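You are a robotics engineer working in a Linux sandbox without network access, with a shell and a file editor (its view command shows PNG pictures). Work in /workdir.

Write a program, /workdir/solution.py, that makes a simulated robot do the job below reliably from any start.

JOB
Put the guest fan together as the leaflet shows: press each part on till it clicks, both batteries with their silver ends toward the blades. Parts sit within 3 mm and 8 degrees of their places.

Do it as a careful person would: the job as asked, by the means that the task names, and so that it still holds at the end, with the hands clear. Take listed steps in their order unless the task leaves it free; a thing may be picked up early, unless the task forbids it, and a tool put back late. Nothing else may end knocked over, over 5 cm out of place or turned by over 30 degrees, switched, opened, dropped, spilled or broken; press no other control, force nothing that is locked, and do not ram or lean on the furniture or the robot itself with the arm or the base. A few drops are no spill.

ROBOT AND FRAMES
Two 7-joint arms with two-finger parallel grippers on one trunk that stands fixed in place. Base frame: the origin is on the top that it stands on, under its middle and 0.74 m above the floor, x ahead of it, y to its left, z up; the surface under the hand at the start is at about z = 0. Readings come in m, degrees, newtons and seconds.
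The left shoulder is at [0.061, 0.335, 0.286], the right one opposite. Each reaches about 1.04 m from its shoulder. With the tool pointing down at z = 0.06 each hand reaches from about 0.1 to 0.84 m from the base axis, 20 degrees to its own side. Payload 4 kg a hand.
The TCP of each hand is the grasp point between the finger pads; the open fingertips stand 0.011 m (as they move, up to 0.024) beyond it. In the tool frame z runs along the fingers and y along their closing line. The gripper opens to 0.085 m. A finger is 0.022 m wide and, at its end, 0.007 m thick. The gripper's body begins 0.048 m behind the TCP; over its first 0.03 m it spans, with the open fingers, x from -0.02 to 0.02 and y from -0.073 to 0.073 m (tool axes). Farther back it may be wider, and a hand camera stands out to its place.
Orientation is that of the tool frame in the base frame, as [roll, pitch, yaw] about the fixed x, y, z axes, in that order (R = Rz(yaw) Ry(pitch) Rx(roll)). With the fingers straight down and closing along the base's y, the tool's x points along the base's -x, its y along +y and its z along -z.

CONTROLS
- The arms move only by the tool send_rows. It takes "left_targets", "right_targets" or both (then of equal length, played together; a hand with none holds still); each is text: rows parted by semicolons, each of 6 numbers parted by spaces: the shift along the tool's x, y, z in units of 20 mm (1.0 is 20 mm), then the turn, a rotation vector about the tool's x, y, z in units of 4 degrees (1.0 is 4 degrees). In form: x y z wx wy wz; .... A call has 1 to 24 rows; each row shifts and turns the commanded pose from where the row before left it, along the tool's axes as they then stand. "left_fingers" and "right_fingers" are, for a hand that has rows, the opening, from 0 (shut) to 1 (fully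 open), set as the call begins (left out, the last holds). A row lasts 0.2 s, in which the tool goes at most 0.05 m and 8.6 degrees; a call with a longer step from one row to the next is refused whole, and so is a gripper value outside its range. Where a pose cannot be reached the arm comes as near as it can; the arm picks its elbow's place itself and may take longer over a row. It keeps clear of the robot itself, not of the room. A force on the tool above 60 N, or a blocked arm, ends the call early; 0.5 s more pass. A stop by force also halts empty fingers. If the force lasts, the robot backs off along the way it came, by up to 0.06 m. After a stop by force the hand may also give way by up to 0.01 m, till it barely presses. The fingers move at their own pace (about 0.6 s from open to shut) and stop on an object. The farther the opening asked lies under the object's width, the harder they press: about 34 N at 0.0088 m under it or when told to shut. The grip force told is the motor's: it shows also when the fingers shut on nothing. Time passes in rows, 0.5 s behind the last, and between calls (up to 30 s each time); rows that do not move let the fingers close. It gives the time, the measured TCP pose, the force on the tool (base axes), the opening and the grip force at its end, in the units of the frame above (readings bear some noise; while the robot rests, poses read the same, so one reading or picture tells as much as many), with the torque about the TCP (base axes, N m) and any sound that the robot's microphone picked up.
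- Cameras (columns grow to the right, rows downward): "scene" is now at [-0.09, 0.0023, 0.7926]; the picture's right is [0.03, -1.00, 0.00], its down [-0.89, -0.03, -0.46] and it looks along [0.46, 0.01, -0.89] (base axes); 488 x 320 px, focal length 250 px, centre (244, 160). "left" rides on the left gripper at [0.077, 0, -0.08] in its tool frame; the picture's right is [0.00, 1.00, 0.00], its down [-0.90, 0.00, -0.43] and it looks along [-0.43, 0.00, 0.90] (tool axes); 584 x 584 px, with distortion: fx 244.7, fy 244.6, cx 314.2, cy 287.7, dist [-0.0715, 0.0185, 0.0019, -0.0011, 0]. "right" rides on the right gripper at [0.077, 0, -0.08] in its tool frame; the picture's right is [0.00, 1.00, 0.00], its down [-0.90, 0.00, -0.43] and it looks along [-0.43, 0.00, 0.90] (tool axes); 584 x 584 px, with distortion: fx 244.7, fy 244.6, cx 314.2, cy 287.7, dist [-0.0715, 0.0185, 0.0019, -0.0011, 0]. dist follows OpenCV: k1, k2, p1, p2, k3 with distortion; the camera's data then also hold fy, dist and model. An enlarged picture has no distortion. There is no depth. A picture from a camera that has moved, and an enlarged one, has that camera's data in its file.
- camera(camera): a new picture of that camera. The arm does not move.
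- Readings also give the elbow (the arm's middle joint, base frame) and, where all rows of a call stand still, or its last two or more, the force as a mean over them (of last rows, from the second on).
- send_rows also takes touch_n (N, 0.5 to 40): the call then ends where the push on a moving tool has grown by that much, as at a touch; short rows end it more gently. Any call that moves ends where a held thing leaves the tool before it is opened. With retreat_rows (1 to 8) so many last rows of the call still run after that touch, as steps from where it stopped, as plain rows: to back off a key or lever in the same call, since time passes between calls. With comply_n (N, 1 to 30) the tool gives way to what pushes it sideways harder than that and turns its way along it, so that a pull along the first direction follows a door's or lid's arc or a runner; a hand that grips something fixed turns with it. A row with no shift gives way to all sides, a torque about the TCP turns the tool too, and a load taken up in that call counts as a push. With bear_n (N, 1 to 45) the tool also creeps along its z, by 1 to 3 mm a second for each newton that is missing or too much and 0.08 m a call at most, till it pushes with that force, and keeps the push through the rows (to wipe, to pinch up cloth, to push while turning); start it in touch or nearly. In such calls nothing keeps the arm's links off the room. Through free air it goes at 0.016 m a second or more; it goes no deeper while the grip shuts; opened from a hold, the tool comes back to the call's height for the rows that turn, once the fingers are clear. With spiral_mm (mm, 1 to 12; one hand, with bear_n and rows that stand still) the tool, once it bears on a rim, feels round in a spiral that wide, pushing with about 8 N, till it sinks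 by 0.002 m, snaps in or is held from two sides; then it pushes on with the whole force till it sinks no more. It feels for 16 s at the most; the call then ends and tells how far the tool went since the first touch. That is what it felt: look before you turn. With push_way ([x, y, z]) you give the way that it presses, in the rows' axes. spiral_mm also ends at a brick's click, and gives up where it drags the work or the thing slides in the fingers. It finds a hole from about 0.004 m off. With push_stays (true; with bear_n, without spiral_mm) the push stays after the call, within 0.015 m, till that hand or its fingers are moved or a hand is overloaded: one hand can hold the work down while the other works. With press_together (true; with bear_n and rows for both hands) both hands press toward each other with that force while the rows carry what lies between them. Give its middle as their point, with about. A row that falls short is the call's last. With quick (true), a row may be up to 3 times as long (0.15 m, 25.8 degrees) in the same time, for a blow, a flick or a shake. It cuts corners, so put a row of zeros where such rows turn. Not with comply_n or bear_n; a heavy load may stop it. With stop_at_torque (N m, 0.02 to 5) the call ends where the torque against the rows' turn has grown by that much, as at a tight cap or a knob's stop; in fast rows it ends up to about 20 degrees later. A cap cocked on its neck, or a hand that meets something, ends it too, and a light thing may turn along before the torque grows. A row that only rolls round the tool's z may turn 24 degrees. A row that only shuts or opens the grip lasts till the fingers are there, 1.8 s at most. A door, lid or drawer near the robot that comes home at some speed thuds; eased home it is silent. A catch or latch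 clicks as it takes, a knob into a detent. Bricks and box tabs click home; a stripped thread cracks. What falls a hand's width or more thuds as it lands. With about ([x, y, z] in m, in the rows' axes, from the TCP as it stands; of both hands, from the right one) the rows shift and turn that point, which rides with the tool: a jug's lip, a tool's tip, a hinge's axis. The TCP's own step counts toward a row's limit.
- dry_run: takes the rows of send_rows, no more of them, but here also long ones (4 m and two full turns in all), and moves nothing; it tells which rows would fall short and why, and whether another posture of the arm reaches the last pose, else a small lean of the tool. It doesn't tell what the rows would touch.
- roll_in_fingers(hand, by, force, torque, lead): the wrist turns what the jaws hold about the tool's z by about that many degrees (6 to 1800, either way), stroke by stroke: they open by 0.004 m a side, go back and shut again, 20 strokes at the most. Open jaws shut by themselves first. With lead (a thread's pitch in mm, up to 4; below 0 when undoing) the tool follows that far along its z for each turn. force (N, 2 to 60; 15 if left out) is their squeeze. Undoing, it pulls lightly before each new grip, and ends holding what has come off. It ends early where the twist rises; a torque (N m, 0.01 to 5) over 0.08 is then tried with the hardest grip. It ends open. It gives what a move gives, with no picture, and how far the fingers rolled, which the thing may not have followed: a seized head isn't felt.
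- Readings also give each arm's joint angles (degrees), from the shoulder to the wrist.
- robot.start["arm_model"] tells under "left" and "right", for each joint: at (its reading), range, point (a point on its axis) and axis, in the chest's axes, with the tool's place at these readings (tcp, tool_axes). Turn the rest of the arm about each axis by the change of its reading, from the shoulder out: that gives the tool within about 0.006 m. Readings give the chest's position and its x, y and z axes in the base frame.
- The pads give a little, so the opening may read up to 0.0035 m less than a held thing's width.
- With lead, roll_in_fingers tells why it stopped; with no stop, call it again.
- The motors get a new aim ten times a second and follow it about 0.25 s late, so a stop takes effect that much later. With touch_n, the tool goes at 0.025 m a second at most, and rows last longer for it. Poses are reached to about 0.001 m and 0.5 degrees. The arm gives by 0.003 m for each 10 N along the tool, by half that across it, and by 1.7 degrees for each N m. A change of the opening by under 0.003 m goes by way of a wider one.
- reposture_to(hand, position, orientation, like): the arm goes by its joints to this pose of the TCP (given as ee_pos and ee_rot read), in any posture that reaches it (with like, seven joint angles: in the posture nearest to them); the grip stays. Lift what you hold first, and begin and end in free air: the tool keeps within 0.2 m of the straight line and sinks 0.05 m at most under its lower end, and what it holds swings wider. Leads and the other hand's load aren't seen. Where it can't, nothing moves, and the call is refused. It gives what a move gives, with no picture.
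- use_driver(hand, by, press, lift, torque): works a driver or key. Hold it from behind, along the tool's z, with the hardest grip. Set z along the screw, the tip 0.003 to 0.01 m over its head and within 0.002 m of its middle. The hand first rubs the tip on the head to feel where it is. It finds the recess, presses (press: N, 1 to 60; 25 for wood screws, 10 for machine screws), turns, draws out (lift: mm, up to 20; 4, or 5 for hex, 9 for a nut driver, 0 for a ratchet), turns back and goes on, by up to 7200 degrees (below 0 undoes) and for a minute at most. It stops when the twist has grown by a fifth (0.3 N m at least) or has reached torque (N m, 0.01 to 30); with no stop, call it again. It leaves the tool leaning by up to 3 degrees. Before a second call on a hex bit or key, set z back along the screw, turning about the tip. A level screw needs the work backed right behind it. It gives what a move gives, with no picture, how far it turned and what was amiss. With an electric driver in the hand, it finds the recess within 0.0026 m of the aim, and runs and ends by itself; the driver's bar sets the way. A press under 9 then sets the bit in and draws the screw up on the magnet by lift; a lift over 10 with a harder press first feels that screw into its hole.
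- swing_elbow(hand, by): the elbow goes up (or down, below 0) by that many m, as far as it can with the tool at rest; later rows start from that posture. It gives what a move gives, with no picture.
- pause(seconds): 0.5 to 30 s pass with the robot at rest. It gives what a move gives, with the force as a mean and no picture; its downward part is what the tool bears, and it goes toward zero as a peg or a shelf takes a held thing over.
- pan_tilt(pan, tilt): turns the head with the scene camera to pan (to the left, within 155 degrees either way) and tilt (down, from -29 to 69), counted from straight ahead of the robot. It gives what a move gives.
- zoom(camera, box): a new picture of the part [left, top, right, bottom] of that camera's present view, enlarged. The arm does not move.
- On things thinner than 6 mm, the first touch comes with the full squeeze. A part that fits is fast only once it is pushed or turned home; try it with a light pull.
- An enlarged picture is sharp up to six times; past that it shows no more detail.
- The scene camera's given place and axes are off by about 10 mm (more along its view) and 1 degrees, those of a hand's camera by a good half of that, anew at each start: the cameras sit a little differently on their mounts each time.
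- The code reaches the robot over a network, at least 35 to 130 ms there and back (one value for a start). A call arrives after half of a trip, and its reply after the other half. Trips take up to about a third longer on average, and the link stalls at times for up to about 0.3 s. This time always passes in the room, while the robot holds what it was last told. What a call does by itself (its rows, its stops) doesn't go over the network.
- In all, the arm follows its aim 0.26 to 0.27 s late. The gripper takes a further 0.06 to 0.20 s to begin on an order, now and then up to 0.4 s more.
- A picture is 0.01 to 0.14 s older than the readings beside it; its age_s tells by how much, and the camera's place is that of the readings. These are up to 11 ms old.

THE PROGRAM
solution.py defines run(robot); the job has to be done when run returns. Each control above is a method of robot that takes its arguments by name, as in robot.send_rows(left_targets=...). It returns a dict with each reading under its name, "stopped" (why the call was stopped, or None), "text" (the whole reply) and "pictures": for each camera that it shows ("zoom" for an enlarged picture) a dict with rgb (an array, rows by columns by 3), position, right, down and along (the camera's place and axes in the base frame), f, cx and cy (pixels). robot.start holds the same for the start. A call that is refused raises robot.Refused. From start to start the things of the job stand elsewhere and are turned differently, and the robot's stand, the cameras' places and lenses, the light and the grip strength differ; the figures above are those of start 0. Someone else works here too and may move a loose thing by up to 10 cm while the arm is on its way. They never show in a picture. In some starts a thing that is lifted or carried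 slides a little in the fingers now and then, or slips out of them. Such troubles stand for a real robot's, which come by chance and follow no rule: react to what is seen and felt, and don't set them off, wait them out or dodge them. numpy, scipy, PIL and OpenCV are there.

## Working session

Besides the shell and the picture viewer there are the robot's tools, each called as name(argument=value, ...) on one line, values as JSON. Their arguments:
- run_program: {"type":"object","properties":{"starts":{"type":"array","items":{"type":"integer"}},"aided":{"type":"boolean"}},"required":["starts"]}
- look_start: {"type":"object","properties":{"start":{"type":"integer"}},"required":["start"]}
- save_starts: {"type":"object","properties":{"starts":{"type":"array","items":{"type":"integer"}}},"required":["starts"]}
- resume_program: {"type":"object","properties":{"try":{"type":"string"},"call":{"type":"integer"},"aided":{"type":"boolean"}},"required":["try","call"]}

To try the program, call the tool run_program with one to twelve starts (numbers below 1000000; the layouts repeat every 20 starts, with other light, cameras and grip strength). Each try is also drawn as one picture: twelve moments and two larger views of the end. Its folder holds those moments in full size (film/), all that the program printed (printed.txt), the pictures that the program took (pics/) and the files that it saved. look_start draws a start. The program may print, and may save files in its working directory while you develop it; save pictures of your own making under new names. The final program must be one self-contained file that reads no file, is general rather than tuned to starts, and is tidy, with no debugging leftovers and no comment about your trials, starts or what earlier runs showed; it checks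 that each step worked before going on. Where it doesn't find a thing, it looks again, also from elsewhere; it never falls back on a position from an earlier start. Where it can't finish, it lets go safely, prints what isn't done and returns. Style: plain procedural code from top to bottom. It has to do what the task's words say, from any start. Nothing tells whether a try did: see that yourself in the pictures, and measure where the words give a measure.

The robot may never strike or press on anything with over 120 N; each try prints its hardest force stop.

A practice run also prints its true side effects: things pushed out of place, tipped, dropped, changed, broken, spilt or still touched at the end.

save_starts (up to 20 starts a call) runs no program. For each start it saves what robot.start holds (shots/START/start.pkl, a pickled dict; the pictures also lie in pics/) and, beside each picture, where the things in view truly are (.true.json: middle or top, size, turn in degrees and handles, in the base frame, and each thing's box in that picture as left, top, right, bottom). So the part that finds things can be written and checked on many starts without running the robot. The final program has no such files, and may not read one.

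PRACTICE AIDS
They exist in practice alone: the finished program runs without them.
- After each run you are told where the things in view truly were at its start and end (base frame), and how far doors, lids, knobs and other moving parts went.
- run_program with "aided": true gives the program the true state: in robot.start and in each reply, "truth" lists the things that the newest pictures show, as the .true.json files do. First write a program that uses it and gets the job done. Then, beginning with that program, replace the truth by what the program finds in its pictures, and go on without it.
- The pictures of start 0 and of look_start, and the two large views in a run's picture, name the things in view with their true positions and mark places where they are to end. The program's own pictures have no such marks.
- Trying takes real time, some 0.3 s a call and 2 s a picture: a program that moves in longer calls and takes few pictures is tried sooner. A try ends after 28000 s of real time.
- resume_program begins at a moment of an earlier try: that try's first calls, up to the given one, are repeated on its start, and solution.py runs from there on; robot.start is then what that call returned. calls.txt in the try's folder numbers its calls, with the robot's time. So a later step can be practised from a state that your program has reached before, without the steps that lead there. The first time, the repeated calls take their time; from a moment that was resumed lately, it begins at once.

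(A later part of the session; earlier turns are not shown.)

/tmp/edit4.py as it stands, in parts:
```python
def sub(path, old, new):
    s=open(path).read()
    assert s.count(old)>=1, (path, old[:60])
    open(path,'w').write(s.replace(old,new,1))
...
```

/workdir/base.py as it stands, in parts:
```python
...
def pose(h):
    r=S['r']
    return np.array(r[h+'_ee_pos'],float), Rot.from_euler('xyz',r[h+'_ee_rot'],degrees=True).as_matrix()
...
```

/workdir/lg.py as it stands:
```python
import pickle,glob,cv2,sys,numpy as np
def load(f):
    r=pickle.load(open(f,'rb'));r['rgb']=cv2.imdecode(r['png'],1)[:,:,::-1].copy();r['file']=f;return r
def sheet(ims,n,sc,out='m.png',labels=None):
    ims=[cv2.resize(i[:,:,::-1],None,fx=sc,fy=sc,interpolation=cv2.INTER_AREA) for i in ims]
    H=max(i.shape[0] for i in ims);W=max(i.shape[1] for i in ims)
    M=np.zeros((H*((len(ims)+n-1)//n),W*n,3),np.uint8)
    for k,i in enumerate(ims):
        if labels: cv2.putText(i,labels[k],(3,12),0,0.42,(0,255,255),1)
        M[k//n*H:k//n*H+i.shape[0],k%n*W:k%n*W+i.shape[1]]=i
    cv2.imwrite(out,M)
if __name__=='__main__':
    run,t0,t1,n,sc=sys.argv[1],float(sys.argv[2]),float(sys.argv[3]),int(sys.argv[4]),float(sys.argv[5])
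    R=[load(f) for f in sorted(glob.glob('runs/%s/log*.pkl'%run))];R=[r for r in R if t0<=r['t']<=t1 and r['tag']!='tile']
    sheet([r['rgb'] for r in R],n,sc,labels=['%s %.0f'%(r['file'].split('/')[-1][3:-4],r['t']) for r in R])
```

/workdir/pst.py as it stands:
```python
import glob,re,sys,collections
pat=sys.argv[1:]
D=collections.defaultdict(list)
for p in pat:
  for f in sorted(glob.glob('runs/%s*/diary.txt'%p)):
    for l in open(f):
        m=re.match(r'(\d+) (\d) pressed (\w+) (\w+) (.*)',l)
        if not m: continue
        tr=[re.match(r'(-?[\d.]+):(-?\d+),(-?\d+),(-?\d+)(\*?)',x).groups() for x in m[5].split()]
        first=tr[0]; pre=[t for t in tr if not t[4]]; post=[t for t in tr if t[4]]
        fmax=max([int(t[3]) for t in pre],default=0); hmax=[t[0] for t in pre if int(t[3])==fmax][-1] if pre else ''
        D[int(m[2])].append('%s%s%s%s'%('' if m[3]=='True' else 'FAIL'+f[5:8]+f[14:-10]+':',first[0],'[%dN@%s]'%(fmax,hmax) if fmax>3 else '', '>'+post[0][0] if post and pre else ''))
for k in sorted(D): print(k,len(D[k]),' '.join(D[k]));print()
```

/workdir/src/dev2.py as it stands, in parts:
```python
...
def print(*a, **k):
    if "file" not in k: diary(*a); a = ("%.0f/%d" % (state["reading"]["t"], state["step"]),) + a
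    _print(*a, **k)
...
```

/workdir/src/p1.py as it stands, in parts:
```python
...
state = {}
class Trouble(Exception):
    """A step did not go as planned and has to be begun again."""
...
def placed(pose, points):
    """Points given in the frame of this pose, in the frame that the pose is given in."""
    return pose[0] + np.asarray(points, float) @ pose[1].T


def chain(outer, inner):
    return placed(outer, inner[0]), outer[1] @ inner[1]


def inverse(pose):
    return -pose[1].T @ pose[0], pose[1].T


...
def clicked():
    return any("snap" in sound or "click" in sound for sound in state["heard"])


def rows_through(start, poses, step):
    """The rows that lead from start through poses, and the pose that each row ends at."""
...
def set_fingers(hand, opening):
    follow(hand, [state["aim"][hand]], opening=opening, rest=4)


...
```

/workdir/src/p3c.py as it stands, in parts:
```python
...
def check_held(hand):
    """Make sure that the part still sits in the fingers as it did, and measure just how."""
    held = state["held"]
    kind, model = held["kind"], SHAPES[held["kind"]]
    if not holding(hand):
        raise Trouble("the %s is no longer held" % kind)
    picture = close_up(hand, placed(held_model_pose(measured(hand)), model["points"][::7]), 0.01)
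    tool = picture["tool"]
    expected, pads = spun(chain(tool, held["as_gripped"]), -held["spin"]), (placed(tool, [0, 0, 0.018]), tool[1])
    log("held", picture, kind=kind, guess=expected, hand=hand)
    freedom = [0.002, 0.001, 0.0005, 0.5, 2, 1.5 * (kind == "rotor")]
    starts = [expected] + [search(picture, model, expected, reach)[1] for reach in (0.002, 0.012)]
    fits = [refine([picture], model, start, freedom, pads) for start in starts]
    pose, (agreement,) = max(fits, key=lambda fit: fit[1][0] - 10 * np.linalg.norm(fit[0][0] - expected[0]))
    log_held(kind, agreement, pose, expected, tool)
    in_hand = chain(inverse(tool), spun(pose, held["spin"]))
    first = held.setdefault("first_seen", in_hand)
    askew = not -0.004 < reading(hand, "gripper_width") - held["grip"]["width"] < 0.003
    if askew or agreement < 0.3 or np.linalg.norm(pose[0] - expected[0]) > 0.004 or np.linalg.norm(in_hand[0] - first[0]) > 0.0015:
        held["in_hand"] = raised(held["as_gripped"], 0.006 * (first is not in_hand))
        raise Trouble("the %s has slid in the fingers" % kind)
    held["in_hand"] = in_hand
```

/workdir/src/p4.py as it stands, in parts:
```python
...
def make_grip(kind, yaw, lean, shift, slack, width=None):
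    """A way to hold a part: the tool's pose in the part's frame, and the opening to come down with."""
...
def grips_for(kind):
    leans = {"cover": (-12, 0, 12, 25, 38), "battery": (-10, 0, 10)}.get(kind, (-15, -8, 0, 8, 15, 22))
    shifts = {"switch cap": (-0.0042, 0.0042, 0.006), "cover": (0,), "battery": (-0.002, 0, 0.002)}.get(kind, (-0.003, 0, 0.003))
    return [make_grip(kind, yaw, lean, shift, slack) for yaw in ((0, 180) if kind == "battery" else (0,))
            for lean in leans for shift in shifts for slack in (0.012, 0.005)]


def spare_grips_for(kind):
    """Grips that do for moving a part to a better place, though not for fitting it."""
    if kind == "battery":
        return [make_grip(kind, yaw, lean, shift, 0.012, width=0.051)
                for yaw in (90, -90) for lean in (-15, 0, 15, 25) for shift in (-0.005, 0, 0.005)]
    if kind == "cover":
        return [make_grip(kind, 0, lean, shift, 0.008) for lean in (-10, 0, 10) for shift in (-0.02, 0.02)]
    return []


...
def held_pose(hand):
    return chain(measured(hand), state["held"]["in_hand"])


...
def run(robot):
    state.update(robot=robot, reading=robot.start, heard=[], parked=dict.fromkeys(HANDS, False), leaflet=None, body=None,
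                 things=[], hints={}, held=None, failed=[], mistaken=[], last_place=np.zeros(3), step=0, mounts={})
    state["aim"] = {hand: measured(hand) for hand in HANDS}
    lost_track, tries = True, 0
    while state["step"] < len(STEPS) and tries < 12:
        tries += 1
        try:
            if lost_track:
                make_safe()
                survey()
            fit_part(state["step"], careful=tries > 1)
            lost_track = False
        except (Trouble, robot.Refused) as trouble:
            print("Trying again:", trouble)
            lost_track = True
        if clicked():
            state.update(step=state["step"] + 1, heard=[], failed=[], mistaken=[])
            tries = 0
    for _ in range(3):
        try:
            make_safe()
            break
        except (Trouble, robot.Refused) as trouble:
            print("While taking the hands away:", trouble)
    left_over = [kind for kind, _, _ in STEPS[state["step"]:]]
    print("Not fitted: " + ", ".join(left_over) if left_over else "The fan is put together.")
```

run_program(starts=[148,149,151,153,154,155,156,158,159,172,160,163], aided=true)

```text
start 148: the program ran to its end; ended at 481 s after 358 calls; force stops 0; side effects: none; picture: runs/040_start148/film.png
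truly, at the start (base frame, m): fan body middle [0.347, -0.019, 0.013], turned -84.0 degrees; fan motor middle [0.45, -0.014, 0.015], turned -168.0 degrees; five-blade rotor middle [0.244, 0.331, 0.016], turned -23.0 degrees; rotor cap middle [0.165, -0.136, 0.006], turned -135.0 degrees; fan guard middle [0.377, 0.287, 0.021], turned -179.0 degrees; blue battery middle [0.329, -0.252, 0.012], turned 179.0 degrees; blue battery middle [0.24, -0.12, 0.007], turned -122.0 degrees; battery cover middle [0.456, -0.339, 0.014], turned 105.0 degrees; switch cap middle [0.407, -0.345, 0.011], turned 125.0 degrees; guest fan leaflet middle [0.644, 0.022, 0.133], turned -85.0 degrees; fan head tray middle [0.33, 0.289, 0.006], turned -95.0 degrees; fan handle tray middle [0.34, -0.33, 0.006], turned -77.0 degrees
truly, at the end (base frame, m): fan body middle [0.345, -0.018, 0.013], turned -83.0 degrees; fan motor middle [0.337, 0.054, 0.019], turned -41.0 degrees; five-blade rotor middle [0.34, 0.055, 0.032], turned 10.0 degrees; rotor cap middle [0.337, 0.054, 0.044], turned -114.0 degrees; fan guard middle [0.337, 0.054, 0.037], turned 142.0 degrees; blue battery middle [0.356, -0.108, 0.019], turned -84.0 degrees; blue battery middle [0.349, -0.051, 0.019], turned -83.0 degrees; battery cover middle [0.352, -0.079, 0.021], turned -83.0 degrees; switch cap middle [0.344, -0.009, 0.018], turned -65.0 degrees
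481/8 The fan is put together.

start 149: the program ran to its end; ended at 1036 s after 681 calls; force stops 0; side effects: none; picture: runs/040_start149/film.png
truly, at the start (base frame, m): fan body middle [0.388, 0.141, 0.013], turned -87.0 degrees; fan motor middle [0.246, 0.193, 0.015], turned 83.0 degrees; five-blade rotor middle [0.28, 0.432, 0.016], turned -25.0 degrees; rotor cap middle [0.298, 0.259, 0.006], turned 172.0 degrees; fan guard middle [0.413, 0.417, 0.021], turned -92.0 degrees; blue battery middle [0.253, 0.077, 0.007], turned 144.0 degrees; blue battery middle [0.28, -0.301, 0.012], turned 161.0 degrees; battery cover middle [0.232, -0.17, 0.014], turned -91.0 degrees; switch cap middle [0.362, -0.146, 0.011], turned 111.0 degrees; fan head tray middle [0.348, 0.409, 0.006], turned -92.0 degrees; guest fan leaflet middle [0.634, 0.129, 0.133], turned -88.0 degrees; fan handle tray middle [0.34, -0.186, 0.006], turned -75.0 degrees
truly, at the end (base frame, m): fan body middle [0.386, 0.143, 0.013], turned -86.0 degrees; fan motor middle [0.382, 0.215, 0.02], turned -95.0 degrees; five-blade rotor middle [0.382, 0.212, 0.033], turned -97.0 degrees; rotor cap middle [0.382, 0.215, 0.045], turned -154.0 degrees; fan guard middle [0.382, 0.215, 0.037], turned -133.0 degrees; blue battery middle [0.388, 0.109, 0.019], turned -86.0 degrees; battery cover middle [0.39, 0.081, 0.021], turned -86.0 degrees; switch cap middle [0.386, 0.151, 0.018], turned 104.0 degrees
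123/0 Trying again: the motor has slid in the fingers
202/0 Trying again: the motor has slid in the fingers
278/0 Trying again: the motor has slid in the fingers
430/0 Trying again: the motor has slid in the fingers
898/7 Trying again: the switch cap has slid in the fingers
1036/8 The fan is put together.

start 151: the program ran to its end; ended at 482 s after 347 calls; force stops 0; side effects: none; picture: runs/040_start151/film.png
truly, at the start (base frame, m): fan body middle [0.329, 0.083, 0.013], turned 179.0 degrees; fan motor middle [0.526, 0.184, 0.015], turned -133.0 degrees; five-blade rotor middle [0.303, 0.432, 0.016], turned -90.0 degrees; rotor cap middle [0.197, 0.354, 0.006], turned 26.0 degrees; fan guard middle [0.449, 0.439, 0.021], turned 56.0 degrees; blue battery middle [0.502, -0.031, 0.007], turned 11.0 degrees; blue battery middle [0.285, -0.263, 0.012], turned -58.0 degrees; battery cover middle [0.283, -0.143, 0.014], turned 115.0 degrees; switch cap middle [0.19, -0.081, 0.006], turned -43.0 degrees; fan head tray middle [0.371, 0.395, 0.006], turned -90.0 degrees; fan handle tray middle [0.347, -0.188, 0.006], turned -87.0 degrees; guest fan leaflet middle [0.662, 0.171, 0.133], turned -91.0 degrees
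truly, at the end (base frame, m): fan body middle [0.324, 0.082, 0.013], turned 179.0 degrees; fan motor middle [0.397, 0.082, 0.019], turned -178.0 degrees; five-blade rotor middle [0.396, 0.079, 0.032], turned -99.0 degrees; fan guard middle [0.397, 0.082, 0.037], turned 101.0 degrees; battery cover middle [0.262, 0.083, 0.021], turned 179.0 degrees; switch cap middle [0.333, 0.082, 0.018], turned -45.0 degrees
482/8 The fan is put together.

start 153: the program ran to its end; ended at 484 s after 352 calls; force stops 0; side effects: none; picture: runs/040_start153/film.png
truly, at the start (base frame, m): fan body middle [0.29, -0.011, 0.013], turned -82.0 degrees; fan motor middle [0.186, 0.108, 0.015], turned 176.0 degrees; five-blade rotor middle [0.216, 0.373, 0.016], turned 42.0 degrees; rotor cap middle [0.1, 0.176, 0.006], turned -159.0 degrees; fan guard middle [0.356, 0.343, 0.021], turned 12.0 degrees; blue battery middle [0.413, -0.091, 0.007], turned -24.0 degrees; blue battery middle [0.194, -0.291, 0.012], turned 100.0 degrees; battery cover middle [0.34, -0.338, 0.014], turned 88.0 degrees; switch cap middle [0.192, -0.057, 0.006], turned 179.0 degrees; guest fan leaflet middle [0.606, 0.077, 0.133], turned -94.0 degrees; fan head tray middle [0.302, 0.314, 0.006], turned -90.0 degrees; fan handle tray middle [0.31, -0.31, 0.006], turned -84.0 degrees
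truly, at the end (base frame, m): fan body middle [0.29, -0.009, 0.013], turned -81.0 degrees; fan motor middle [0.28, 0.062, 0.019], turned -99.0 degrees; five-blade rotor middle [0.283, 0.063, 0.032], turned 9.0 degrees; fan guard middle [0.28, 0.062, 0.037], turned -37.0 degrees; blue battery middle [0.295, -0.042, 0.019], turned -82.0 degrees; battery cover middle [0.3, -0.071, 0.021], turned 98.0 degrees; switch cap middle [0.289, -0.001, 0.018], turned -142.0 degrees
484/8 The fan is put together.

start 154: the program ran to its end; ended at 1000 s after 743 calls; force stops 0; side effects: none; picture: runs/040_start154/film.png
truly, at the start (base frame, m): fan body middle [0.385, -0.005, 0.013], turned -52.0 degrees; fan motor middle [0.365, 0.355, 0.02], turned -70.0 degrees; five-blade rotor middle [0.278, 0.309, 0.016], turned -83.0 degrees; rotor cap middle [0.221, 0.012, 0.006], turned 65.0 degrees; fan guard middle [0.401, 0.245, 0.021], turned 95.0 degrees; blue battery middle [0.228, -0.299, 0.012], turned 17.0 degrees; blue battery middle [0.201, -0.049, 0.007], turned -136.0 degrees; battery cover middle [0.368, -0.415, 0.014], turned 124.0 degrees; switch cap middle [0.393, -0.301, 0.011], turned -35.0 degrees; fan head tray middle [0.35, 0.28, 0.006], turned -83.0 degrees; guest fan leaflet middle [0.652, -0.02, 0.133], turned -94.0 degrees; fan handle tray middle [0.331, -0.342, 0.006], turned -111.0 degrees
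truly, at the end (base frame, m): fan body middle [0.391, -0.008, 0.013], turned -53.0 degrees; fan motor middle [0.347, 0.049, 0.02], turned -124.0 degrees; five-blade rotor middle [0.346, 0.047, 0.033], turned -121.0 degrees; rotor cap middle [0.347, 0.049, 0.045], turned 55.0 degrees; fan guard middle [0.347, 0.05, 0.037], turned 87.0 degrees; blue battery middle [0.411, -0.035, 0.019], turned -53.0 degrees; battery cover middle [0.428, -0.058, 0.021], turned -53.0 degrees; switch cap middle [0.386, -0.002, 0.018], turned 154.0 degrees
632/6 Trying again: the cover has slid in the fingers
718/6 Trying again: the cover has slid in the fingers
805/6 Trying again: the cover has slid in the fingers
1000/8 The fan is put together.

start 155: the program ran to its end; ended at 571 s after 401 calls; force stops 0; side effects: none; picture: runs/040_start155/film.png
truly, at the start (base frame, m): fan body middle [0.251, 0.058, 0.013], turned -80.0 degrees; fan motor middle [0.282, 0.266, 0.02], turned 172.0 degrees; five-blade rotor middle [0.249, 0.373, 0.016], turned -89.0 degrees; rotor cap middle [0.276, 0.309, 0.011], turned 86.0 degrees; fan guard middle [0.392, 0.293, 0.021], turned 26.0 degrees; blue battery middle [0.25, -0.238, 0.012], turned -8.0 degrees; blue battery middle [0.137, -0.191, 0.007], turned 77.0 degrees; battery cover middle [0.395, -0.237, 0.014], turned 136.0 degrees; switch cap middle [0.167, -0.32, 0.006], turned -83.0 degrees; fan head tray middle [0.318, 0.337, 0.006], turned -89.0 degrees; guest fan leaflet middle [0.615, 0.046, 0.133], turned -91.0 degrees; fan handle tray middle [0.321, -0.225, 0.006], turned -90.0 degrees
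truly, at the end (base frame, m): fan body middle [0.251, 0.059, 0.013], turned -80.0 degrees; fan motor middle [0.239, 0.131, 0.019], turned -88.0 degrees; five-blade rotor middle [0.241, 0.128, 0.032], turned -58.0 degrees; rotor cap middle [0.239, 0.131, 0.044], turned 171.0 degrees; fan guard middle [0.239, 0.131, 0.037], turned 6.0 degrees; battery cover middle [0.262, -0.002, 0.021], turned 100.0 degrees; switch cap middle [0.25, 0.067, 0.018], turned -149.0 degrees
571/8 The fan is put together.

start 156: the program ran to its end; ended at 574 s after 431 calls; force stops 0; side effects: none; picture: runs/040_start156/film.png
truly, at the start (base frame, m): fan body middle [0.334, 0.065, 0.013], turned -95.0 degrees; fan motor middle [0.214, 0.171, 0.015], turned -100.0 degrees; five-blade rotor middle [0.274, 0.295, 0.016], turned 96.0 degrees; rotor cap middle [0.435, 0.109, 0.006], turned 178.0 degrees; fan guard middle [0.415, 0.322, 0.021], turned 11.0 degrees; blue battery middle [0.504, -0.006, 0.007], turned -47.0 degrees; blue battery middle [0.229, -0.087, 0.007], turned 9.0 degrees; battery cover middle [0.402, -0.214, 0.014], turned -87.0 degrees; guest fan leaflet middle [0.655, 0.07, 0.133], turned -86.0 degrees; fan head tray middle [0.339, 0.342, 0.006], turned -87.0 degrees; fan handle tray middle [0.334, -0.237, 0.006], turned -87.0 degrees
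truly, at the end (base frame, m): fan body middle [0.334, 0.06, 0.013], turned -97.0 degrees; fan motor middle [0.343, 0.132, 0.019], turned -33.0 degrees; five-blade rotor middle [0.34, 0.132, 0.032], turned 171.0 degrees; rotor cap middle [0.343, 0.132, 0.044], turned -84.0 degrees; fan guard middle [0.343, 0.132, 0.037], turned -24.0 degrees; blue battery middle [0.33, 0.027, 0.019], turned -97.0 degrees; battery cover middle [0.327, -0.001, 0.021], turned -97.0 degrees; switch cap middle [0.335, 0.069, 0.018], turned -126.0 degrees
377/6 Trying again: the cover has slid in the fingers
574/8 The fan is put together.

start 158: the program ran to its end; ended at 710 s after 519 calls; force stops 0; side effects: none; picture: runs/040_start158/film.png
truly, at the start (base frame, m): fan body middle [0.356, 0.031, 0.013], turned -89.0 degrees; fan motor middle [0.459, 0.227, 0.02], turned 80.0 degrees; five-blade rotor middle [0.217, 0.09, 0.011], turned 82.0 degrees; rotor cap middle [0.22, 0.178, 0.006], turned 20.0 degrees; fan guard middle [0.439, 0.347, 0.021], turned 9.0 degrees; blue battery middle [0.252, -0.036, 0.007], turned -30.0 degrees; blue battery middle [0.433, -0.208, 0.012], turned -99.0 degrees; battery cover middle [0.394, -0.335, 0.014], turned -58.0 degrees; switch cap middle [0.275, -0.396, 0.011], turned 91.0 degrees; fan head tray middle [0.376, 0.298, 0.006], turned -91.0 degrees; fan handle tray middle [0.332, -0.288, 0.006], turned -84.0 degrees; guest fan leaflet middle [0.659, 0.016, 0.133], turned -91.0 degrees
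truly, at the end (base frame, m): fan body middle [0.354, 0.024, 0.013], turned -90.0 degrees; fan motor middle [0.353, 0.097, 0.02], turned 154.0 degrees; five-blade rotor middle [0.351, 0.098, 0.033], turned 162.0 degrees; rotor cap middle [0.353, 0.097, 0.045], turned 109.0 degrees; fan guard middle [0.354, 0.097, 0.037], turned -36.0 degrees; blue battery middle [0.354, -0.009, 0.019], turned -90.0 degrees; blue battery middle [0.354, -0.066, 0.02], turned -90.0 degrees; battery cover middle [0.353, -0.038, 0.021], turned 90.0 degrees; switch cap middle [0.354, 0.033, 0.018], turned 153.0 degrees
710/8 The fan is put together.

start 159: the program ran to its end; ended at 492 s after 384 calls; force stops 0; side effects: none; picture: runs/040_start159/film.png
truly, at the start (base frame, m): fan body middle [0.358, -0.041, 0.013], turned -90.0 degrees; fan motor middle [0.355, 0.147, 0.02], turned -14.0 degrees; five-blade rotor middle [0.264, 0.276, 0.016], turned 162.0 degrees; rotor cap middle [0.231, -0.043, 0.006], turned 11.0 degrees; fan guard middle [0.412, 0.251, 0.021], turned -91.0 degrees; blue battery middle [0.456, -0.018, 0.007], turned 177.0 degrees; blue battery middle [0.255, -0.117, 0.007], turned -138.0 degrees; battery cover middle [0.463, -0.36, 0.014], turned 64.0 degrees; switch cap middle [0.39, -0.317, 0.011], turned 87.0 degrees; guest fan leaflet middle [0.637, 0.092, 0.133], turned -90.0 degrees; fan head tray middle [0.347, 0.242, 0.006], turned -91.0 degrees; fan handle tray middle [0.377, -0.322, 0.006], turned -93.0 degrees
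truly, at the end (base frame, m): fan body middle [0.357, -0.039, 0.013], turned -89.0 degrees; fan motor middle [0.356, 0.033, 0.019], turned 4.0 degrees; five-blade rotor middle [0.356, 0.036, 0.032], turned 89.0 degrees; rotor cap middle [0.356, 0.033, 0.044], turned 29.0 degrees; fan guard middle [0.356, 0.033, 0.037], turned -118.0 degrees; blue battery middle [0.359, -0.13, 0.019], turned -89.0 degrees; blue battery middle [0.358, -0.073, 0.019], turned -89.0 degrees; battery cover middle [0.358, -0.101, 0.021], turned 91.0 degrees; switch cap middle [0.357, -0.031, 0.018], turned -116.0 degrees
140/1 Trying again: the rotor is no longer where it was
492/8 The fan is put together.

start 172: the program ran to its end; ended at 701 s after 500 calls; force stops 0; side effects: none; picture: runs/040_start172/film.png
truly, at the start (base frame, m): fan body middle [0.196, 0.035, 0.013], turned 5.0 degrees; fan motor middle [0.197, 0.21, 0.02], turned 64.0 degrees; five-blade rotor middle [0.252, 0.293, 0.016], turned -91.0 degrees; rotor cap middle [0.285, 0.122, 0.006], turned -71.0 degrees; fan guard middle [0.38, 0.273, 0.021], turned -16.0 degrees; blue battery middle [0.343, -0.325, 0.012], turned -159.0 degrees; blue battery middle [0.333, -0.235, 0.012], turned 7.0 degrees; battery cover middle [0.186, -0.328, 0.012], turned 89.0 degrees; switch cap middle [0.275, -0.261, 0.011], turned -170.0 degrees; guest fan leaflet middle [0.581, -0.087, 0.133], turned -89.0 degrees; fan head tray middle [0.319, 0.254, 0.006], turned -91.0 degrees; fan handle tray middle [0.32, -0.318, 0.006], turned -88.0 degrees
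truly, at the end (base frame, m): fan body middle [0.198, 0.031, 0.013], turned 4.0 degrees; fan motor middle [0.126, 0.026, 0.02], turned -70.0 degrees; five-blade rotor middle [0.127, 0.023, 0.033], turned -65.0 degrees; rotor cap middle [0.126, 0.026, 0.045], turned 37.0 degrees; fan guard middle [0.125, 0.026, 0.037], turned 93.0 degrees; blue battery middle [0.231, 0.034, 0.019], turned 5.0 degrees; battery cover middle [0.26, 0.036, 0.021], turned -175.0 degrees; switch cap middle [0.189, 0.031, 0.018], turned -31.0 degrees
110/0 Trying again: the motor has slid in the fingers
701/8 The fan is put together.

start 160: the program ran to its end; ended at 519 s after 393 calls; force stops 0; side effects: none; picture: runs/040_start160/film.png
truly, at the start (base frame, m): fan body middle [0.274, 0.043, 0.013], turned -12.0 degrees; fan motor middle [0.2, 0.162, 0.015], turned -36.0 degrees; five-blade rotor middle [0.301, 0.343, 0.016], turned -105.0 degrees; rotor cap middle [0.451, 0.095, 0.006], turned 92.0 degrees; fan guard middle [0.436, 0.305, 0.021], turned -90.0 degrees; blue battery middle [0.361, -0.285, 0.012], turned -111.0 degrees; blue battery middle [0.466, -0.041, 0.007], turned -99.0 degrees; battery cover middle [0.31, -0.097, 0.009], turned -30.0 degrees; switch cap middle [0.46, -0.112, 0.006], turned 24.0 degrees; guest fan leaflet middle [0.626, -0.011, 0.133], turned -91.0 degrees; fan head tray middle [0.371, 0.295, 0.006], turned -90.0 degrees; fan handle tray middle [0.335, -0.306, 0.006], turned -92.0 degrees
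truly, at the end (base frame, m): fan body middle [0.279, 0.041, 0.013], turned -12.0 degrees; fan motor middle [0.208, 0.056, 0.019], turned -47.0 degrees; five-blade rotor middle [0.209, 0.053, 0.032], turned -79.0 degrees; rotor cap middle [0.208, 0.056, 0.044], turned 65.0 degrees; fan guard middle [0.208, 0.056, 0.037], turned -147.0 degrees; blue battery middle [0.312, 0.034, 0.019], turned -12.0 degrees; battery cover middle [0.34, 0.028, 0.021], turned 168.0 degrees; switch cap middle [0.271, 0.043, 0.018], turned -21.0 degrees
343/6 Trying again: the cover has slid in the fingers
519/8 The fan is put together.

start 163: the program ran to its end; ended at 654 s after 453 calls; force stops 0; side effects: none; picture: runs/040_start163/film.png
truly, at the start (base frame, m): fan body middle [0.401, -0.129, 0.013], turned -114.0 degrees; fan motor middle [0.17, 0.012, 0.015], turned 4.0 degrees; five-blade rotor middle [0.266, 0.195, 0.016], turned 100.0 degrees; rotor cap middle [0.275, -0.031, 0.006], turned 95.0 degrees; fan guard middle [0.397, 0.252, 0.021], turned -160.0 degrees; blue battery middle [0.315, -0.509, 0.012], turned -19.0 degrees; blue battery middle [0.151, -0.186, 0.007], turned 11.0 degrees; battery cover middle [0.199, -0.336, 0.009], turned -92.0 degrees; switch cap middle [0.271, -0.198, 0.006], turned -141.0 degrees; fan head tray middle [0.347, 0.195, 0.006], turned -80.0 degrees; guest fan leaflet middle [0.654, -0.138, 0.133], turned -90.0 degrees; fan handle tray middle [0.371, -0.425, 0.006], turned -90.0 degrees
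truly, at the end (base frame, m): fan body middle [0.405, -0.128, 0.013], turned -112.0 degrees; fan motor middle [0.432, -0.061, 0.019], turned 53.0 degrees; five-blade rotor middle [0.429, -0.06, 0.032], turned 156.0 degrees; rotor cap middle [0.432, -0.061, 0.044], turned 164.0 degrees; fan guard middle [0.432, -0.061, 0.037], turned -92.0 degrees; blue battery middle [0.393, -0.159, 0.019], turned -113.0 degrees; battery cover middle [0.382, -0.185, 0.021], turned -112.0 degrees; switch cap middle [0.408, -0.12, 0.018], turned -142.0 degrees
108/0 Trying again: stopped in row 1 (right hand): the held thing left the tool; the commanded pose is now the measured one
432/5 Trying again: the battery is no longer where it was
654/8 The fan is put together.
```

```bash
cd /workdir; for s in 149 154 156 160 172; do echo == $s; grep -B4 "has slid" runs/040_start$s/diary.txt | grep -E "held|slid|pressed" | cut -c1-150; done; python pst.py 040
```

```text
== 149
117 0 held motor 0.63 [0.3 0.1 0.1 0.6] T[-0.2  0.5  0.6] yaw83 tilt1 w23.9
123 0 held motor 0.53 [2.  0.3 0.1 0.2] T[ 0.1 -0.2  3.1] yaw82 tilt3 w23.9
123 0 Trying again: the motor has slid in the fingers
196 0 held motor 0.56 [ 0.6 -0.2  0.1 -0.8] T[-0.1 -0.1 -0.3] yaw-95 tilt0 w23.5
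202 0 held motor 0.57 [ 3.7 -0.3  0.1  0.8] T[ 0.2 -0.8  3.4] yaw-98 tilt1 w23.2
202 0 Trying again: the motor has slid in the fingers
271 0 held motor 0.62 [1.4 0.1 0.1 0.3] T[-0.  -0.6  1.3] yaw164 tilt0 w23.5
278 0 held motor 0.60 [ 1.8  0.2 -0.   0.9] T[-0.3  0.   1.8] yaw164 tilt1 w23.5
278 0 Trying again: the motor has slid in the fingers
424 0 held motor 0.63 [ 0.2  0.1 -0.   0.6] T[-0.2  0.3 -0.3] yaw-46 tilt0 w23.5
430 0 held motor 0.61 [2.6 0.  0.1 1.5] T[-0.  -0.2  2.5] yaw-43 tilt0 w23.5
430 0 Trying again: the motor has slid in the fingers
890 7 held switch cap 0.62 [0.1 0.1 0.1 0.8] T[ 0.2 -0.4 -0.1] yaw112 tilt1 w14.2
898 7 held switch cap 0.60 [ 1.9  0.3  0.2 -0.2] T[ 0.2 -0.7  1.7] yaw70 tilt1 w14.2
898 7 Trying again: the switch cap has slid in the fingers
== 154
622 6 held cover 0.66 [-0.1  0.5 -0.1  0.9] T[-0.2  0.7  0.1] yaw0 tilt0 w28.8
632 6 held cover 0.71 [-1.8  0.3 -0.2 -1.2] T[-0.7  0.1  0.4] yaw-0 tilt1 w28.8
632 6 Trying again: the cover has slid in the fingers
708 6 held cover 0.63 [ 0.2  0.5 -0.2  0.6] T[-1.4  0.3 -0.1] yaw0 tilt0 w28.7
718 6 held cover 0.72 [-2.9  0.3  0.2 -0.6] T[-1.6 -0.1  0.2] yaw0 tilt1 w28.7
718 6 Trying again: the cover has slid in the fingers
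796 6 held cover 0.66 [-0.1  0.5 -0.1  0.5] T[-1.2  0.8  0.3] yaw0 tilt0 w28.7
805 6 held cover 0.71 [-1.6  0.4 -0.3 -0.8] T[-0.7 -0.1  0.5] yaw0 tilt0 w28.7
805 6 Trying again: the cover has slid in the fingers
== 156
372 6 held cover 0.70 [-0.1 -0.4  0.1  0.7] T[-1.2 -1.   0.8] yaw180 tilt0 w28.7
377 6 held cover 0.75 [-1.4 -0.3  0.   0.2] T[-0.7 -1.1  0.9] yaw-180 tilt1 w28.7
377 6 Trying again: the cover has slid in the fingers
== 160
338 6 held cover 0.72 [-2.3 -0.1 -0.2 -0. ] T[-2.2 -1.   0.2] yaw180 tilt0 w29.0
343 6 held cover 0.50 [-0.8  1.6  0.1  0.6] T[-2.8 -0.9  8. ] yaw-180 tilt1 w29.0
343 6 Trying again: the cover has slid in the fingers
== 172
105 0 held motor 0.60 [-0.7 -0.1  0.1 -0.3] T[-2.  -1.1  0.1] yaw64 tilt0 w23.4
110 0 held motor 0.54 [ 1.9 -0.2 -0.3  1.2] T[-1.9 -0.3  1.4] yaw61 tilt0 w23.0
110 0 Trying again: the motor has slid in the fingers
0 12 -0.5 -0.4 0.3>-0.5 0.9>-0.1 -0.4 -0.5 -0.5 0.3>-0.6 0.0>-1.0 -0.4 -0.5 6.9

1 12 0.0 1.8 -0.1 0.4 1.1>0.1 0.7>-0.1 0.5 -0.4 -0.0 -0.1 -0.1 0.3

2 12 1.3[7N@1.3]>0.3 1.3[9N@0.6]>-0.1 0.9[9N@1.0]>-0.0 0.9[9N@0.8]>-0.1 1.5[8N@0.7]>0.0 1.4[8N@1.2]>-0.1 1.5[8N@1.3]>0.2 1.5[8N@1.2]>0.4 1.4[9N@1.3]>0.3 1.3[9N@1.1]>-0.0 1.2[7N@1.0]>-0.0 0.9[9N@0.4]>-0.1

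3 12 -0.1 -0.1 -0.2 -0.1 0.8>-0.4 -0.2 0.7>-0.2 0.7>0.1 -0.4 -0.3 0.4 -0.1

4 12 -0.1 2.0[5N@2.0]>0.5 -0.1 1.8[5N@1.8]>0.1 1.2 1.5[6N@1.5]>0.5 0.1 0.3 1.5 1.4 2.9[7N@2.9]>-0.1 1.2[5N@0.1]>-1.4

5 28 0.3 0.7 1.7[5N@1.7]>-0.4 1.0 FAIL040154:4.9[19N@3.3] FAIL040154:4.6[19N@3.3] FAIL040154:5.3[19N@3.6] FAIL040154:4.8[19N@3.0] FAIL040154:4.7[19N@3.0] FAIL040154:4.7[20N@3.0] FAIL040154:4.7[19N@3.2] FAIL040154:4.8[19N@3.1] FAIL040154:4.6[19N@3.2] 4.4[15N@1.6]>0.8 0.2 0.3 FAIL040158:4.6[18N@4.4] FAIL040158:4.8[19N@4.2] FAIL040158:4.8[19N@4.4] FAIL040158:4.5[18N@4.3] FAIL040158:4.6[20N@4.1] FAIL040158:4.8[19N@4.1] FAIL040158:4.6[22N@2.2] 1.4[10N@1.4]>1.1 -0.0 -0.0[5N@-0.0]>-1.2 0.9 0.9

6 12 0.7 0.6 0.4 1.6>0.5 0.2 4.1 -0.2 0.8 7.8>0.3 0.2 7.4>0.7 1.7

7 13 1.0[9N@0.6]>-0.4 1.2[16N@0.0]>-0.1 1.2[7N@0.8]>-0.3 0.9[6N@0.6]>-0.2 1.1[12N@0.0]>-0.2 1.0[14N@0.1]>-0.3 1.2[7N@1.0]>0.0 1.1[8N@0.6]>-0.2 0.9[8N@0.3]>-0.1 0.9[8N@0.6]>-0.1 0.8[8N@0.6]>-0.2 FAIL040172:1.4[31N@-0.4] 1.3[20N@-0.1]>-0.2
```

```bash
cd /workdir; for s in 154 158; do echo == $s; awk '$2==5' runs/040_start$s/diary.txt | cut -c1-250; done
```

```text
== 154
304 5 plan battery 4.4 left (180, -10, 0.002, 0.014) 0 
324 5 fit battery [0.68] [ 229.5 -298.4    5. ] yaw17.7 tilt0.0 T[-1.5 -0.6  0. ] yaw-1 tilt0
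326 5 fit battery [0.6 0.7] [ 229.4 -298.3    5. ] yaw17.8 tilt0.0 T[-1.4 -0.7  0. ] yaw-1 tilt0
330 5 held battery 0.72 [-2.1 -0.6  0.4  0.5] T[-2.4 -0.5 -0.1] yaw-1 tilt2 w14.0
337 5 fit body [0.65] [345.3  54.2   0. ] yaw-52.8 tilt0.0 T[-1.1 -0.3 -0. ] yaw-0 tilt0
337 5 held battery 0.71 [-2.3 -0.6  0.6  0.3] T[-2.1  0.2  0.7] yaw-0 tilt3 w14.0
337 5 skim 33 [ 100. -110.   64.]
342 5 held battery 0.71 [-2.3 -0.6  0.6  0.3] T[-1.5  0.5 -0.2] yaw0 tilt2 w14.0
365 5 pressed False left 4.9:1,-1,-1 4.8:-1,1,3 4.8:-0,-1,4 4.8:-1,-0,6 4.6:-2,0,7 4.3:-2,-0,10 4.4:-2,-1,9 4.0:-2,1,11 3.8:-2,0,12 3.5:-2,-0,13 3.5:-4,-1,16 3.5:-3,-0,14 3.4:-3,-1,16 3.3:-4,-0,19
367 5 held battery 0.67 [-2.4 -0.7  0.6 -0.1] T[-2.1  0.7 -0.1] yaw0 tilt3 w14.0
392 5 pressed False left 4.6:1,-0,-0 4.6:-0,-1,0 4.6:-2,0,3 4.6:-2,-1,4 4.6:-2,-0,6 4.5:-2,1,7 4.2:-0,1,8 4.1:-1,-0,10 3.8:-3,-0,11 3.5:-2,0,13 3.5:-3,-1,13 3.5:-4,-1,15 3.4:-3,-0,17 3.3:-4,-1,19
394 5 held battery 0.65 [-1.7 -0.6 -0.1 -0.6] T[-2.2  1.   0.1] yaw-0 tilt3 w14.0
415 5 pressed False left 5.3:0,0,-1 5.3:-1,0,3 5.3:-1,-0,4 5.3:-2,1,7 5.1:-3,0,8 4.8:-3,-0,9 4.5:-4,-0,9 4.2:-3,-0,11 4.0:-2,0,11 3.9:-2,-0,12 3.6:-3,0,14 3.7:-5,1,17 3.6:-5,-0,19
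421 5 fit body [0.76] [348.   51.4   0. ] yaw-52.9 tilt0.0 T[-0.  -0.8 -0. ] yaw-0 tilt0
421 5 held battery 0.74 [-2.5 -0.5  0.6 -0.5] T[-2.3  0.8  0.1] yaw-0 tilt3 w14.0
421 5 skim 33 [116.  72.  62.]
426 5 held battery 0.71 [-2.5 -0.6  0.6 -0.4] T[-1.9  1.   0.1] yaw-0 tilt3 w14.0
450 5 pressed False left 4.8:-0,0,-1 4.7:0,-2,3 4.7:-2,-1,4 4.6:-1,-0,5 4.5:-1,-1,6 4.2:-2,-1,10 4.1:-2,0,8 4.0:-3,-1,10 3.6:-4,-0,12 3.4:-5,0,14 3.3:-4,-0,14 3.2:-5,-0,17 3.0:-6,-1,19
452 5 held battery 0.70 [-2.4 -0.7  0.5 -0.5] T[-2.2  0.6 -0. ] yaw-0 tilt3 w14.0
470 5 pressed False left 4.7:0,1,-1 5.1:0,-0,-0 5.0:-0,-0,2 5.0:-0,-1,5 5.0:-2,0,6 4.7:-2,-0,8 4.5:-2,-0,9 4.1:-2,0,10 3.6:-3,-0,12 3.6:-2,1,11 3.3:-3,0,13 3.1:-4,1,16 3.1:-6,-0,17 3.0:-5,-1,19
472 5 held battery 0.71 [-2.4 -0.8  0.5 -0.6] T[-2.2  0.2 -0.2] yaw-1 tilt2 w14.0
496 5 pressed False left 4.7:0,0,-1 4.8:-0,-1,2 4.8:-2,-0,4 4.7:-1,-1,6 4.6:-2,-1,7 4.3:-2,0,8 4.3:-3,0,9 4.0:-2,-0,11 3.5:-4,-0,12 3.4:-4,-0,12 3.2:-4,-1,13 3.2:-4,-1,16 3.2:-5,-0,17 3.0:-3,-0,17 3.0:-4,-1,20
498 5 held battery 0.73 [-2.4 -0.7  0.5 -0.7] T[-2.2  0.3 -0.4] yaw-0 tilt2 w14.0
518 5 pressed False left 4.7:1,0,0 4.9:1,-0,0 4.8:-0,-0,2 4.8:-3,-1,6 4.6:-3,1,7 4.5:-3,0,9 4.2:-3,-1,10 3.6:-3,-1,13 3.4:-4,-0,12 3.4:-3,-0,13 3.4:-3,1,14 3.4:-2,1,14 3.2:-4,-0,18 3.2:-4,1,19
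520 5 held battery 0.65 [-1.9 -0.7 -0.1 -1.1] T[-1.6  0.4  0.2] yaw0 tilt2 w14.0
543 5 pressed False left 4.8:-0,-0,1 4.8:-1,0,2 4.8:-1,-1,4 4.7:-2,-0,5 4.6:-3,1,7 4.4:-3,-0,9 4.2:-1,1,8 3.9:-3,-1,10 3.6:-2,-1,12 3.5:-2,-0,13 3.4:-4,1,16 3.3:-4,-0,17 3.2:-3,0,17 3.1:-4,-2,19
545 5 held battery 0.67 [-1.9 -0.6 -0.1 -1.7] T[-2.   0.4  0.1] yaw-1 tilt3 w14.0
569 5 pressed False left 4.6:-0,-0,1 4.6:-0,-0,3 4.6:-2,-0,2 4.6:-2,-1,6 4.5:-3,1,7 4.3:-2,0,8 3.9:-3,-0,10 3.8:-3,-2,10 3.5:-1,-0,11 3.4:-4,0,14 3.4:-2,0,15 3.4:-2,-1,16 3.4:-2,-0,16 3.3:-4,-1,18 3.2:-3,-1,19
572 5 held battery 0.69 [-1.9 -0.6 -0.1 -1.8] T[-2.4  0.  -0.3] yaw-0 tilt3 w14.0
593 5 pressed True left 4.4:-0,1,1 4.4:-1,0,0 4.4:0,1,2 4.4:-1,-0,5 4.4:-2,-0,6 4.0:-3,-0,8 3.6:-2,-0,11 3.5:-2,1,11 3.5:-3,-1,11 3.4:-3,0,13 2.2:-2,0,13 1.6:-3,0,15 0.8:-3,-0,15*
== 158
311 5 fit battery [0.63] [ 433.2 -209.     5. ] yaw-99.3 tilt0.0 T[-0.2  1.   0. ] yaw0 tilt0
313 5 fit battery [0.64 0.73] [ 433.1 -209.     5. ] yaw-99.5 tilt0.0 T[-0.1  1.   0. ] yaw1 tilt0
320 5 held battery 0.74 [-0.8 -0.3  0.1  0.3] T[-1.4 -0.5 -0.1] yaw-0 tilt1 w13.8
328 5 fit body [0.66] [353.3 100.2   0. ] yaw-88.9 tilt0.0 T[-0.3  0.5 -0. ] yaw-0 tilt0
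328 5 held battery 0.63 [-0.5 -0.3  0.1  0.6] T[-1.4 -0.9 -0. ] yaw-0 tilt1 w13.8
328 5 skim 33 [89. 42. 63.]
333 5 held battery 0.66 [-0.7 -0.6  0.1  0.3] T[-1.1 -0.4  0.7] yaw-0 tilt1 w13.8
348 5 pressed False left 4.6:-0,-0,1 4.6:-0,0,2 4.6:-1,0,4 4.6:-1,-1,7 4.6:-2,-1,9 4.5:-2,-1,10 4.4:-2,-1,12 4.4:-3,-1,13 4.4:-4,-2,15 4.4:-4,-2,18
350 5 held battery 0.64 [-0.6 -0.6  0.1  0.5] T[-1.2 -0.9 -0.3] yaw-0 tilt1 w13.8
366 5 pressed False left 4.8:0,0,1 4.8:-0,1,3 4.8:-2,-1,5 4.8:-2,-1,6 4.7:-2,-1,8 4.7:-2,-0,10 4.5:-3,-1,13 4.5:-3,-2,13 4.4:-3,-2,15 4.4:-3,-3,17 4.2:-4,-3,19
369 5 held battery 0.66 [-0.6 -0.6  0.1  0.3] T[-0.9 -0.3 -0.3] yaw-0 tilt1 w13.8
389 5 pressed False left 4.8:-0,-1,1 4.8:-1,-0,3 4.8:-1,-0,5 4.8:-2,-1,6 4.7:-2,-2,9 4.7:-2,-2,10 4.3:-3,-1,12 4.2:-3,-1,14 4.1:-3,-1,15 4.1:-2,-1,14 4.1:-4,-2,17 4.4:-3,-2,19
396 5 fit body [0.73] [352.2  98.5   0. ] yaw-89.4 tilt0.0 T[-1.  -0.5 -0. ] yaw0 tilt0
396 5 held battery 0.64 [-0.8 -0.3  0.1  0.2] T[-1.4 -0.9 -0.4] yaw-0 tilt1 w13.8
396 5 skim 33 [ 100. -106.   63.]
402 5 held battery 0.65 [-0.7 -0.6  0.1  0.2] T[-0.8 -0.2 -0.5] yaw0 tilt1 w13.8
420 5 pressed False left 4.5:-0,-0,1 4.5:-1,-1,3 4.5:-1,-1,4 4.5:-2,-1,7 4.4:-2,-1,8 4.3:-3,0,10 4.3:-3,-1,12 4.4:-3,-1,12 4.4:-3,-1,15 4.4:-4,-1,18 4.3:-3,-1,18
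422 5 held battery 0.65 [-0.7 -0.6  0.1  0.3] T[-0.9 -0.4  0. ] yaw0 tilt1 w13.8
439 5 pressed False left 4.6:-1,-1,1 4.6:-1,0,3 4.6:-1,-0,4 4.6:-1,-1,6 4.5:-2,-2,8 4.4:-1,-2,9 4.7:-3,-3,11 4.6:-3,-2,13 4.6:-4,-3,15 4.1:-4,-4,17 4.1:-4,-2,20
442 5 held battery 0.65 [-0.7 -0.6  0.1  0.3] T[-0.7 -0.6  0.3] yaw0 tilt1 w13.8
458 5 pressed False left 4.8:-0,-0,1 4.8:-1,-0,1 4.8:-1,-1,5 4.8:-1,-1,7 4.7:-3,-1,9 4.7:-3,-2,9 4.6:-3,-2,13 4.5:-2,-1,14 4.5:-3,-2,15 4.4:-3,-2,16 4.1:-5,-3,19
461 5 held battery 0.66 [-0.7 -0.6  0.1  0.2] T[-0.6 -0.2 -0.4] yaw0 tilt1 w13.8
484 5 pressed False left 4.6:-1,-1,1 4.6:-0,-1,3 4.6:-2,-1,5 4.5:-2,-1,6 4.5:-2,-2,8 4.7:-3,-2,11 4.6:-3,-1,12 4.5:-4,-2,14 4.5:-3,-1,15 4.2:-3,-2,17 2.3:-3,-1,16 2.3:-3,-1,17 2.3:-3,-1,17 2.2:-4,-2,22
486 5 held battery 0.65 [-0.6 -0.7 -0.1 -0.7] T[-0.5 -0.5  0.3] yaw-0 tilt1 w13.8
501 5 pressed True left 1.4:-1,-1,6 1.4:-1,-1,8 1.4:-3,-2,10 1.1:-3,-2,12*
```

```bash
cd /workdir; cat tv.py; python - <<'E'
import glob,pickle,numpy as np
for f in sorted(glob.glob('/workdir/runs/040*/log*_held.pkl')+glob.glob('/workdir/runs/038*/log*_held.pkl')):
    r=pickle.load(open(f,'rb'))
    if r['kind']=='battery':
        key=(f.split('/')[3],r['step'])
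        if key!=globals().get('prev') and 'first_seen' in r['held']:
            h=r['held']; p,R=h['in_hand']; tip=-R.T@p+R.T@np.array([0,0,0.0242])
            print(key[0][9:],key[1],h['grip']['name'][1:4],(tip*1e3).round(1)[[0,2]],end=' | '); prev=key
E
```

```text
import glob,sys,time
from lg import load,sheet
import os
src=''.join(open('src/%s.py'%n).read() for n in ('p1','p2','p3','p3a','p3c','p3e','p3b','p3d','p4') if os.path.exists('src/%s.py'%n))
exec(compile(src,'src','exec'))
_a=open('src/aid.py').read()
exec(_a[_a.index('NAMES ='):_a.index('def floor_at')])
np.set_printoptions(precision=2,suppress=True,linewidth=200)
RUNS=['017_start42']+['022_start%d'%s for s in (40,45,47,49,51,52)]
def logs(tag,runs=RUNS):
    return [load(f) for r in runs for f in sorted(glob.glob('runs/%s/log*_%s.pkl'%(r,tag)))]
def truth_of(r,kind,near):
    L=[t for t in true_things(r['truth'] or []) if t['kind']==kind]
    return min(L,key=lambda t:np.linalg.norm(t['pose'][0]-near)) if L else None
def overlay(r,model,pose,col=(255,255,0),im=None,gain=1.6):
    if im is None: im=np.clip(r["rgb"].astype(float)*gain,0,255).astype(np.uint8)
    for p in contour(r,model,pose)[1]: cv2.circle(im,tuple(np.round(p*4).astype(int)),4,col,-1,cv2.LINE_AA,2)
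    return im
def fingers(r):
    r['in_front']=[(r['tool'],finger_planes(r['opening']))]
    return r
def rectify(r,pose,x0,x1,y0,y1,z,s=8,gain=1.5,grid=10):
    X,Y=np.meshgrid(np.arange(x0,x1,1/s),np.arange(y1,y0,-1/s))
    px=project(r,placed(pose,np.stack([X,Y,X*0+z],-1).reshape(-1,3)/1000)).reshape(X.shape+(2,)).astype(np.float32)
    im=np.clip(cv2.remap(r['rgb'],px[...,0],px[...,1],cv2.INTER_CUBIC).astype(float)*gain,0,255).astype(np.uint8)
    if grid:
        for x in np.arange(np.ceil(x0/grid)*grid,x1,grid):
            for y in np.arange(np.ceil(y0/grid)*grid,y1,grid): cv2.circle(im,(int((x-x0)*s),int((y1-y)*s)),1,(255,0,255),-1)
            cv2.putText(im,'%d'%x,(int((x-x0)*s)-6,im.shape[0]-3),0,.35,(255,0,255),1)
    return im
117 4 (180, 0, 0) [-2.1  3.4] | 117 5 (180, -10, 0) [-1.   4.2] | 121 4 (180, 0, 0) [-0.4  2.8] | 121 5 (180, -10, 0) [1.2 3.3] | 122 4 (0, -10, 0) [-2.1  4.2] | 122 5 (180, 0, 0.002) [3.5 3.1] | 124 4 (0, 0, 0) [0.2 3.6] | 124 5 (180, -10, 0) [1.1 3.8] | 125 4 (180, 0, 0) [0.  3.8] | 125 5 (180, 10, -0.002) [-2.3  4.5] | 126 4 (180, 0, 0) [0.2 3.1] | 126 5 (180, 0, 0) [-0.2  3.5] | 127 4 (0, -10, 0) [0.5 3.5] | 127 5 (180, 0, 0) [-0.1  3.3] | 90 4 (180, 0, 0) [-0.7  3.3] | 90 5 (180, 10, 0) [-1.2  3.6] | 148 4 (180, 0, 0) [-0.3  2.8] | 148 5 (180, 0, 0) [0.5 3.1] | 149 4 (0, 0, 0) [-0.2  2.9] | 149 5 (180, 0, 0) [0.1 3.5] | 151 4 (0, -10, 0) [0.5 3.2] | 151 5 (180, 0, 0) [0.3 3.2] | 153 4 (180, 0, 0) [0.5 2.3] | 153 5 (180, 0, 0) [0.2 3.4] | 154 4 (0, 0, 0) [-1.5  3.4] | 154 5 (180, -10, 0.002) [4.2 4.3] | 155 4 (180, 0, 0) [-0.1  2.9] | 155 5 (180, 0, 0) [-0.7  3.1] | 156 4 (180, 0, 0) [0.9 3.1] | 156 5 (180, -10, 0) [0.  2.9] | 158 4 (180, 0, 0) [1.  3.3] | 158 5 (180, 0, 0.002) [3.3 3.3] | 159 4 (180, 0, 0) [-0.1  3. ] | 159 5 (0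, 10, 0) [0.5 4.5] | 160 4 (180, 0, 0) [-0.6  3.2] | 160 5 (180, 10, 0) [0.6 3.6] | 163 4 (180, 0, 0) [1.7 2.8] | 163 5 (180, 0, 0) [1.1 2.8] | 172 4 (180, 0, 0) [1.  3.4] | 172 5 (0, -10, 0) [-1.6  3.5] | 
```

```bash
cd /workdir; python - <<'E'
exec(open('/tmp/edit4.py').read())
P1,P4,P3C='/workdir/src/p1.py','/workdir/src/p4.py','/workdir/src/p3c.py'
sub(P4,'"cover": (0,), "battery": (-0.002, 0, 0.002)}','"cover": (0,), "battery": (0,)}')
sub(P4,'''        return [make_grip(kind, yaw, lean, shift, 0.012, width=0.051)
                for yaw in (90, -90) for lean in (-15, 0, 15, 25) for shift in (-0.005, 0, 0.005)]
''','''        across = [make_grip(kind, yaw, 0, shift, 0.005) for yaw in (0, 180) for shift in (-0.01, 0.01)]
        return across + [make_grip(kind, yaw, lean, shift, 0.012, width=0.051)
                         for yaw in (90, -90) for lean in (-15, 0, 15, 25) for shift in (-0.005, 0, 0.005)]
''')
sub(P3C,'''    if askew or agreement < 0.3 or np.linalg.norm(pose[0] - expected[0]) > 0.004 or np.linalg.norm(in_hand[0] - first[0]) > 0.0015:
''','''    crept = np.linalg.norm(in_hand[0] - first[0]) > (0.0035 if kind == "cover" else 0.0015)
    if askew or crept or agreement < 0.3 or np.linalg.norm(pose[0] - expected[0]) > 0.004:
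''')
sub(P4,'tries < 12:','tries < 15:')
E
cat > src/x13.py <<'E'

_follow13 = follow
RNG = None
def follow(hand, poses, step=0.04, opening=None, rest=0, again=True, **options):
    global RNG
    held = state["held"]
    if RNG is None:
        RNG = np.random.default_rng(int(state["robot"].start["pictures"]["scene"]["rgb"].sum()))
        state["drop_steps"] = list(RNG.choice(8, 4, replace=False))
    if held and held["hand"] == hand and not options and opening is None and state["step"] in state["drop_steps"] and held["step"] == state["step"] \
            and chain(poses[-1], held["in_hand"])[0][2] > 0.03 and not clicked() and held_pose(hand)[0][2] > 0.03:
        rows, ends = rows_through(state["aim"][hand], poses, step)
        length = np.linalg.norm(poses[-1][0] - state["aim"][hand][0])
        if RNG.random() < 0.15 + 1.2 * length:
            k = RNG.integers(len(ends))
            state["drop_steps"].remove(state["step"])
            _follow13(hand, ends[:k + 1], step)
            _follow13(hand, ends[k:k + 3], step, opening=held["grip"]["width"] + 0.008, rest=3)
            set_fingers(hand, 0.0)
            print("INJECTED drop of", held["kind"], (placed(inverse(state["body"]), chain(ends[k], held["in_hand"])[0]) * 1e3).round())
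            raise Trouble("injected")
    return _follow13(hand, poses, step, opening, rest, again, **options)
E
./mk.sh; cat src/x13.py >> solution.py
```

```text
(no output)
```

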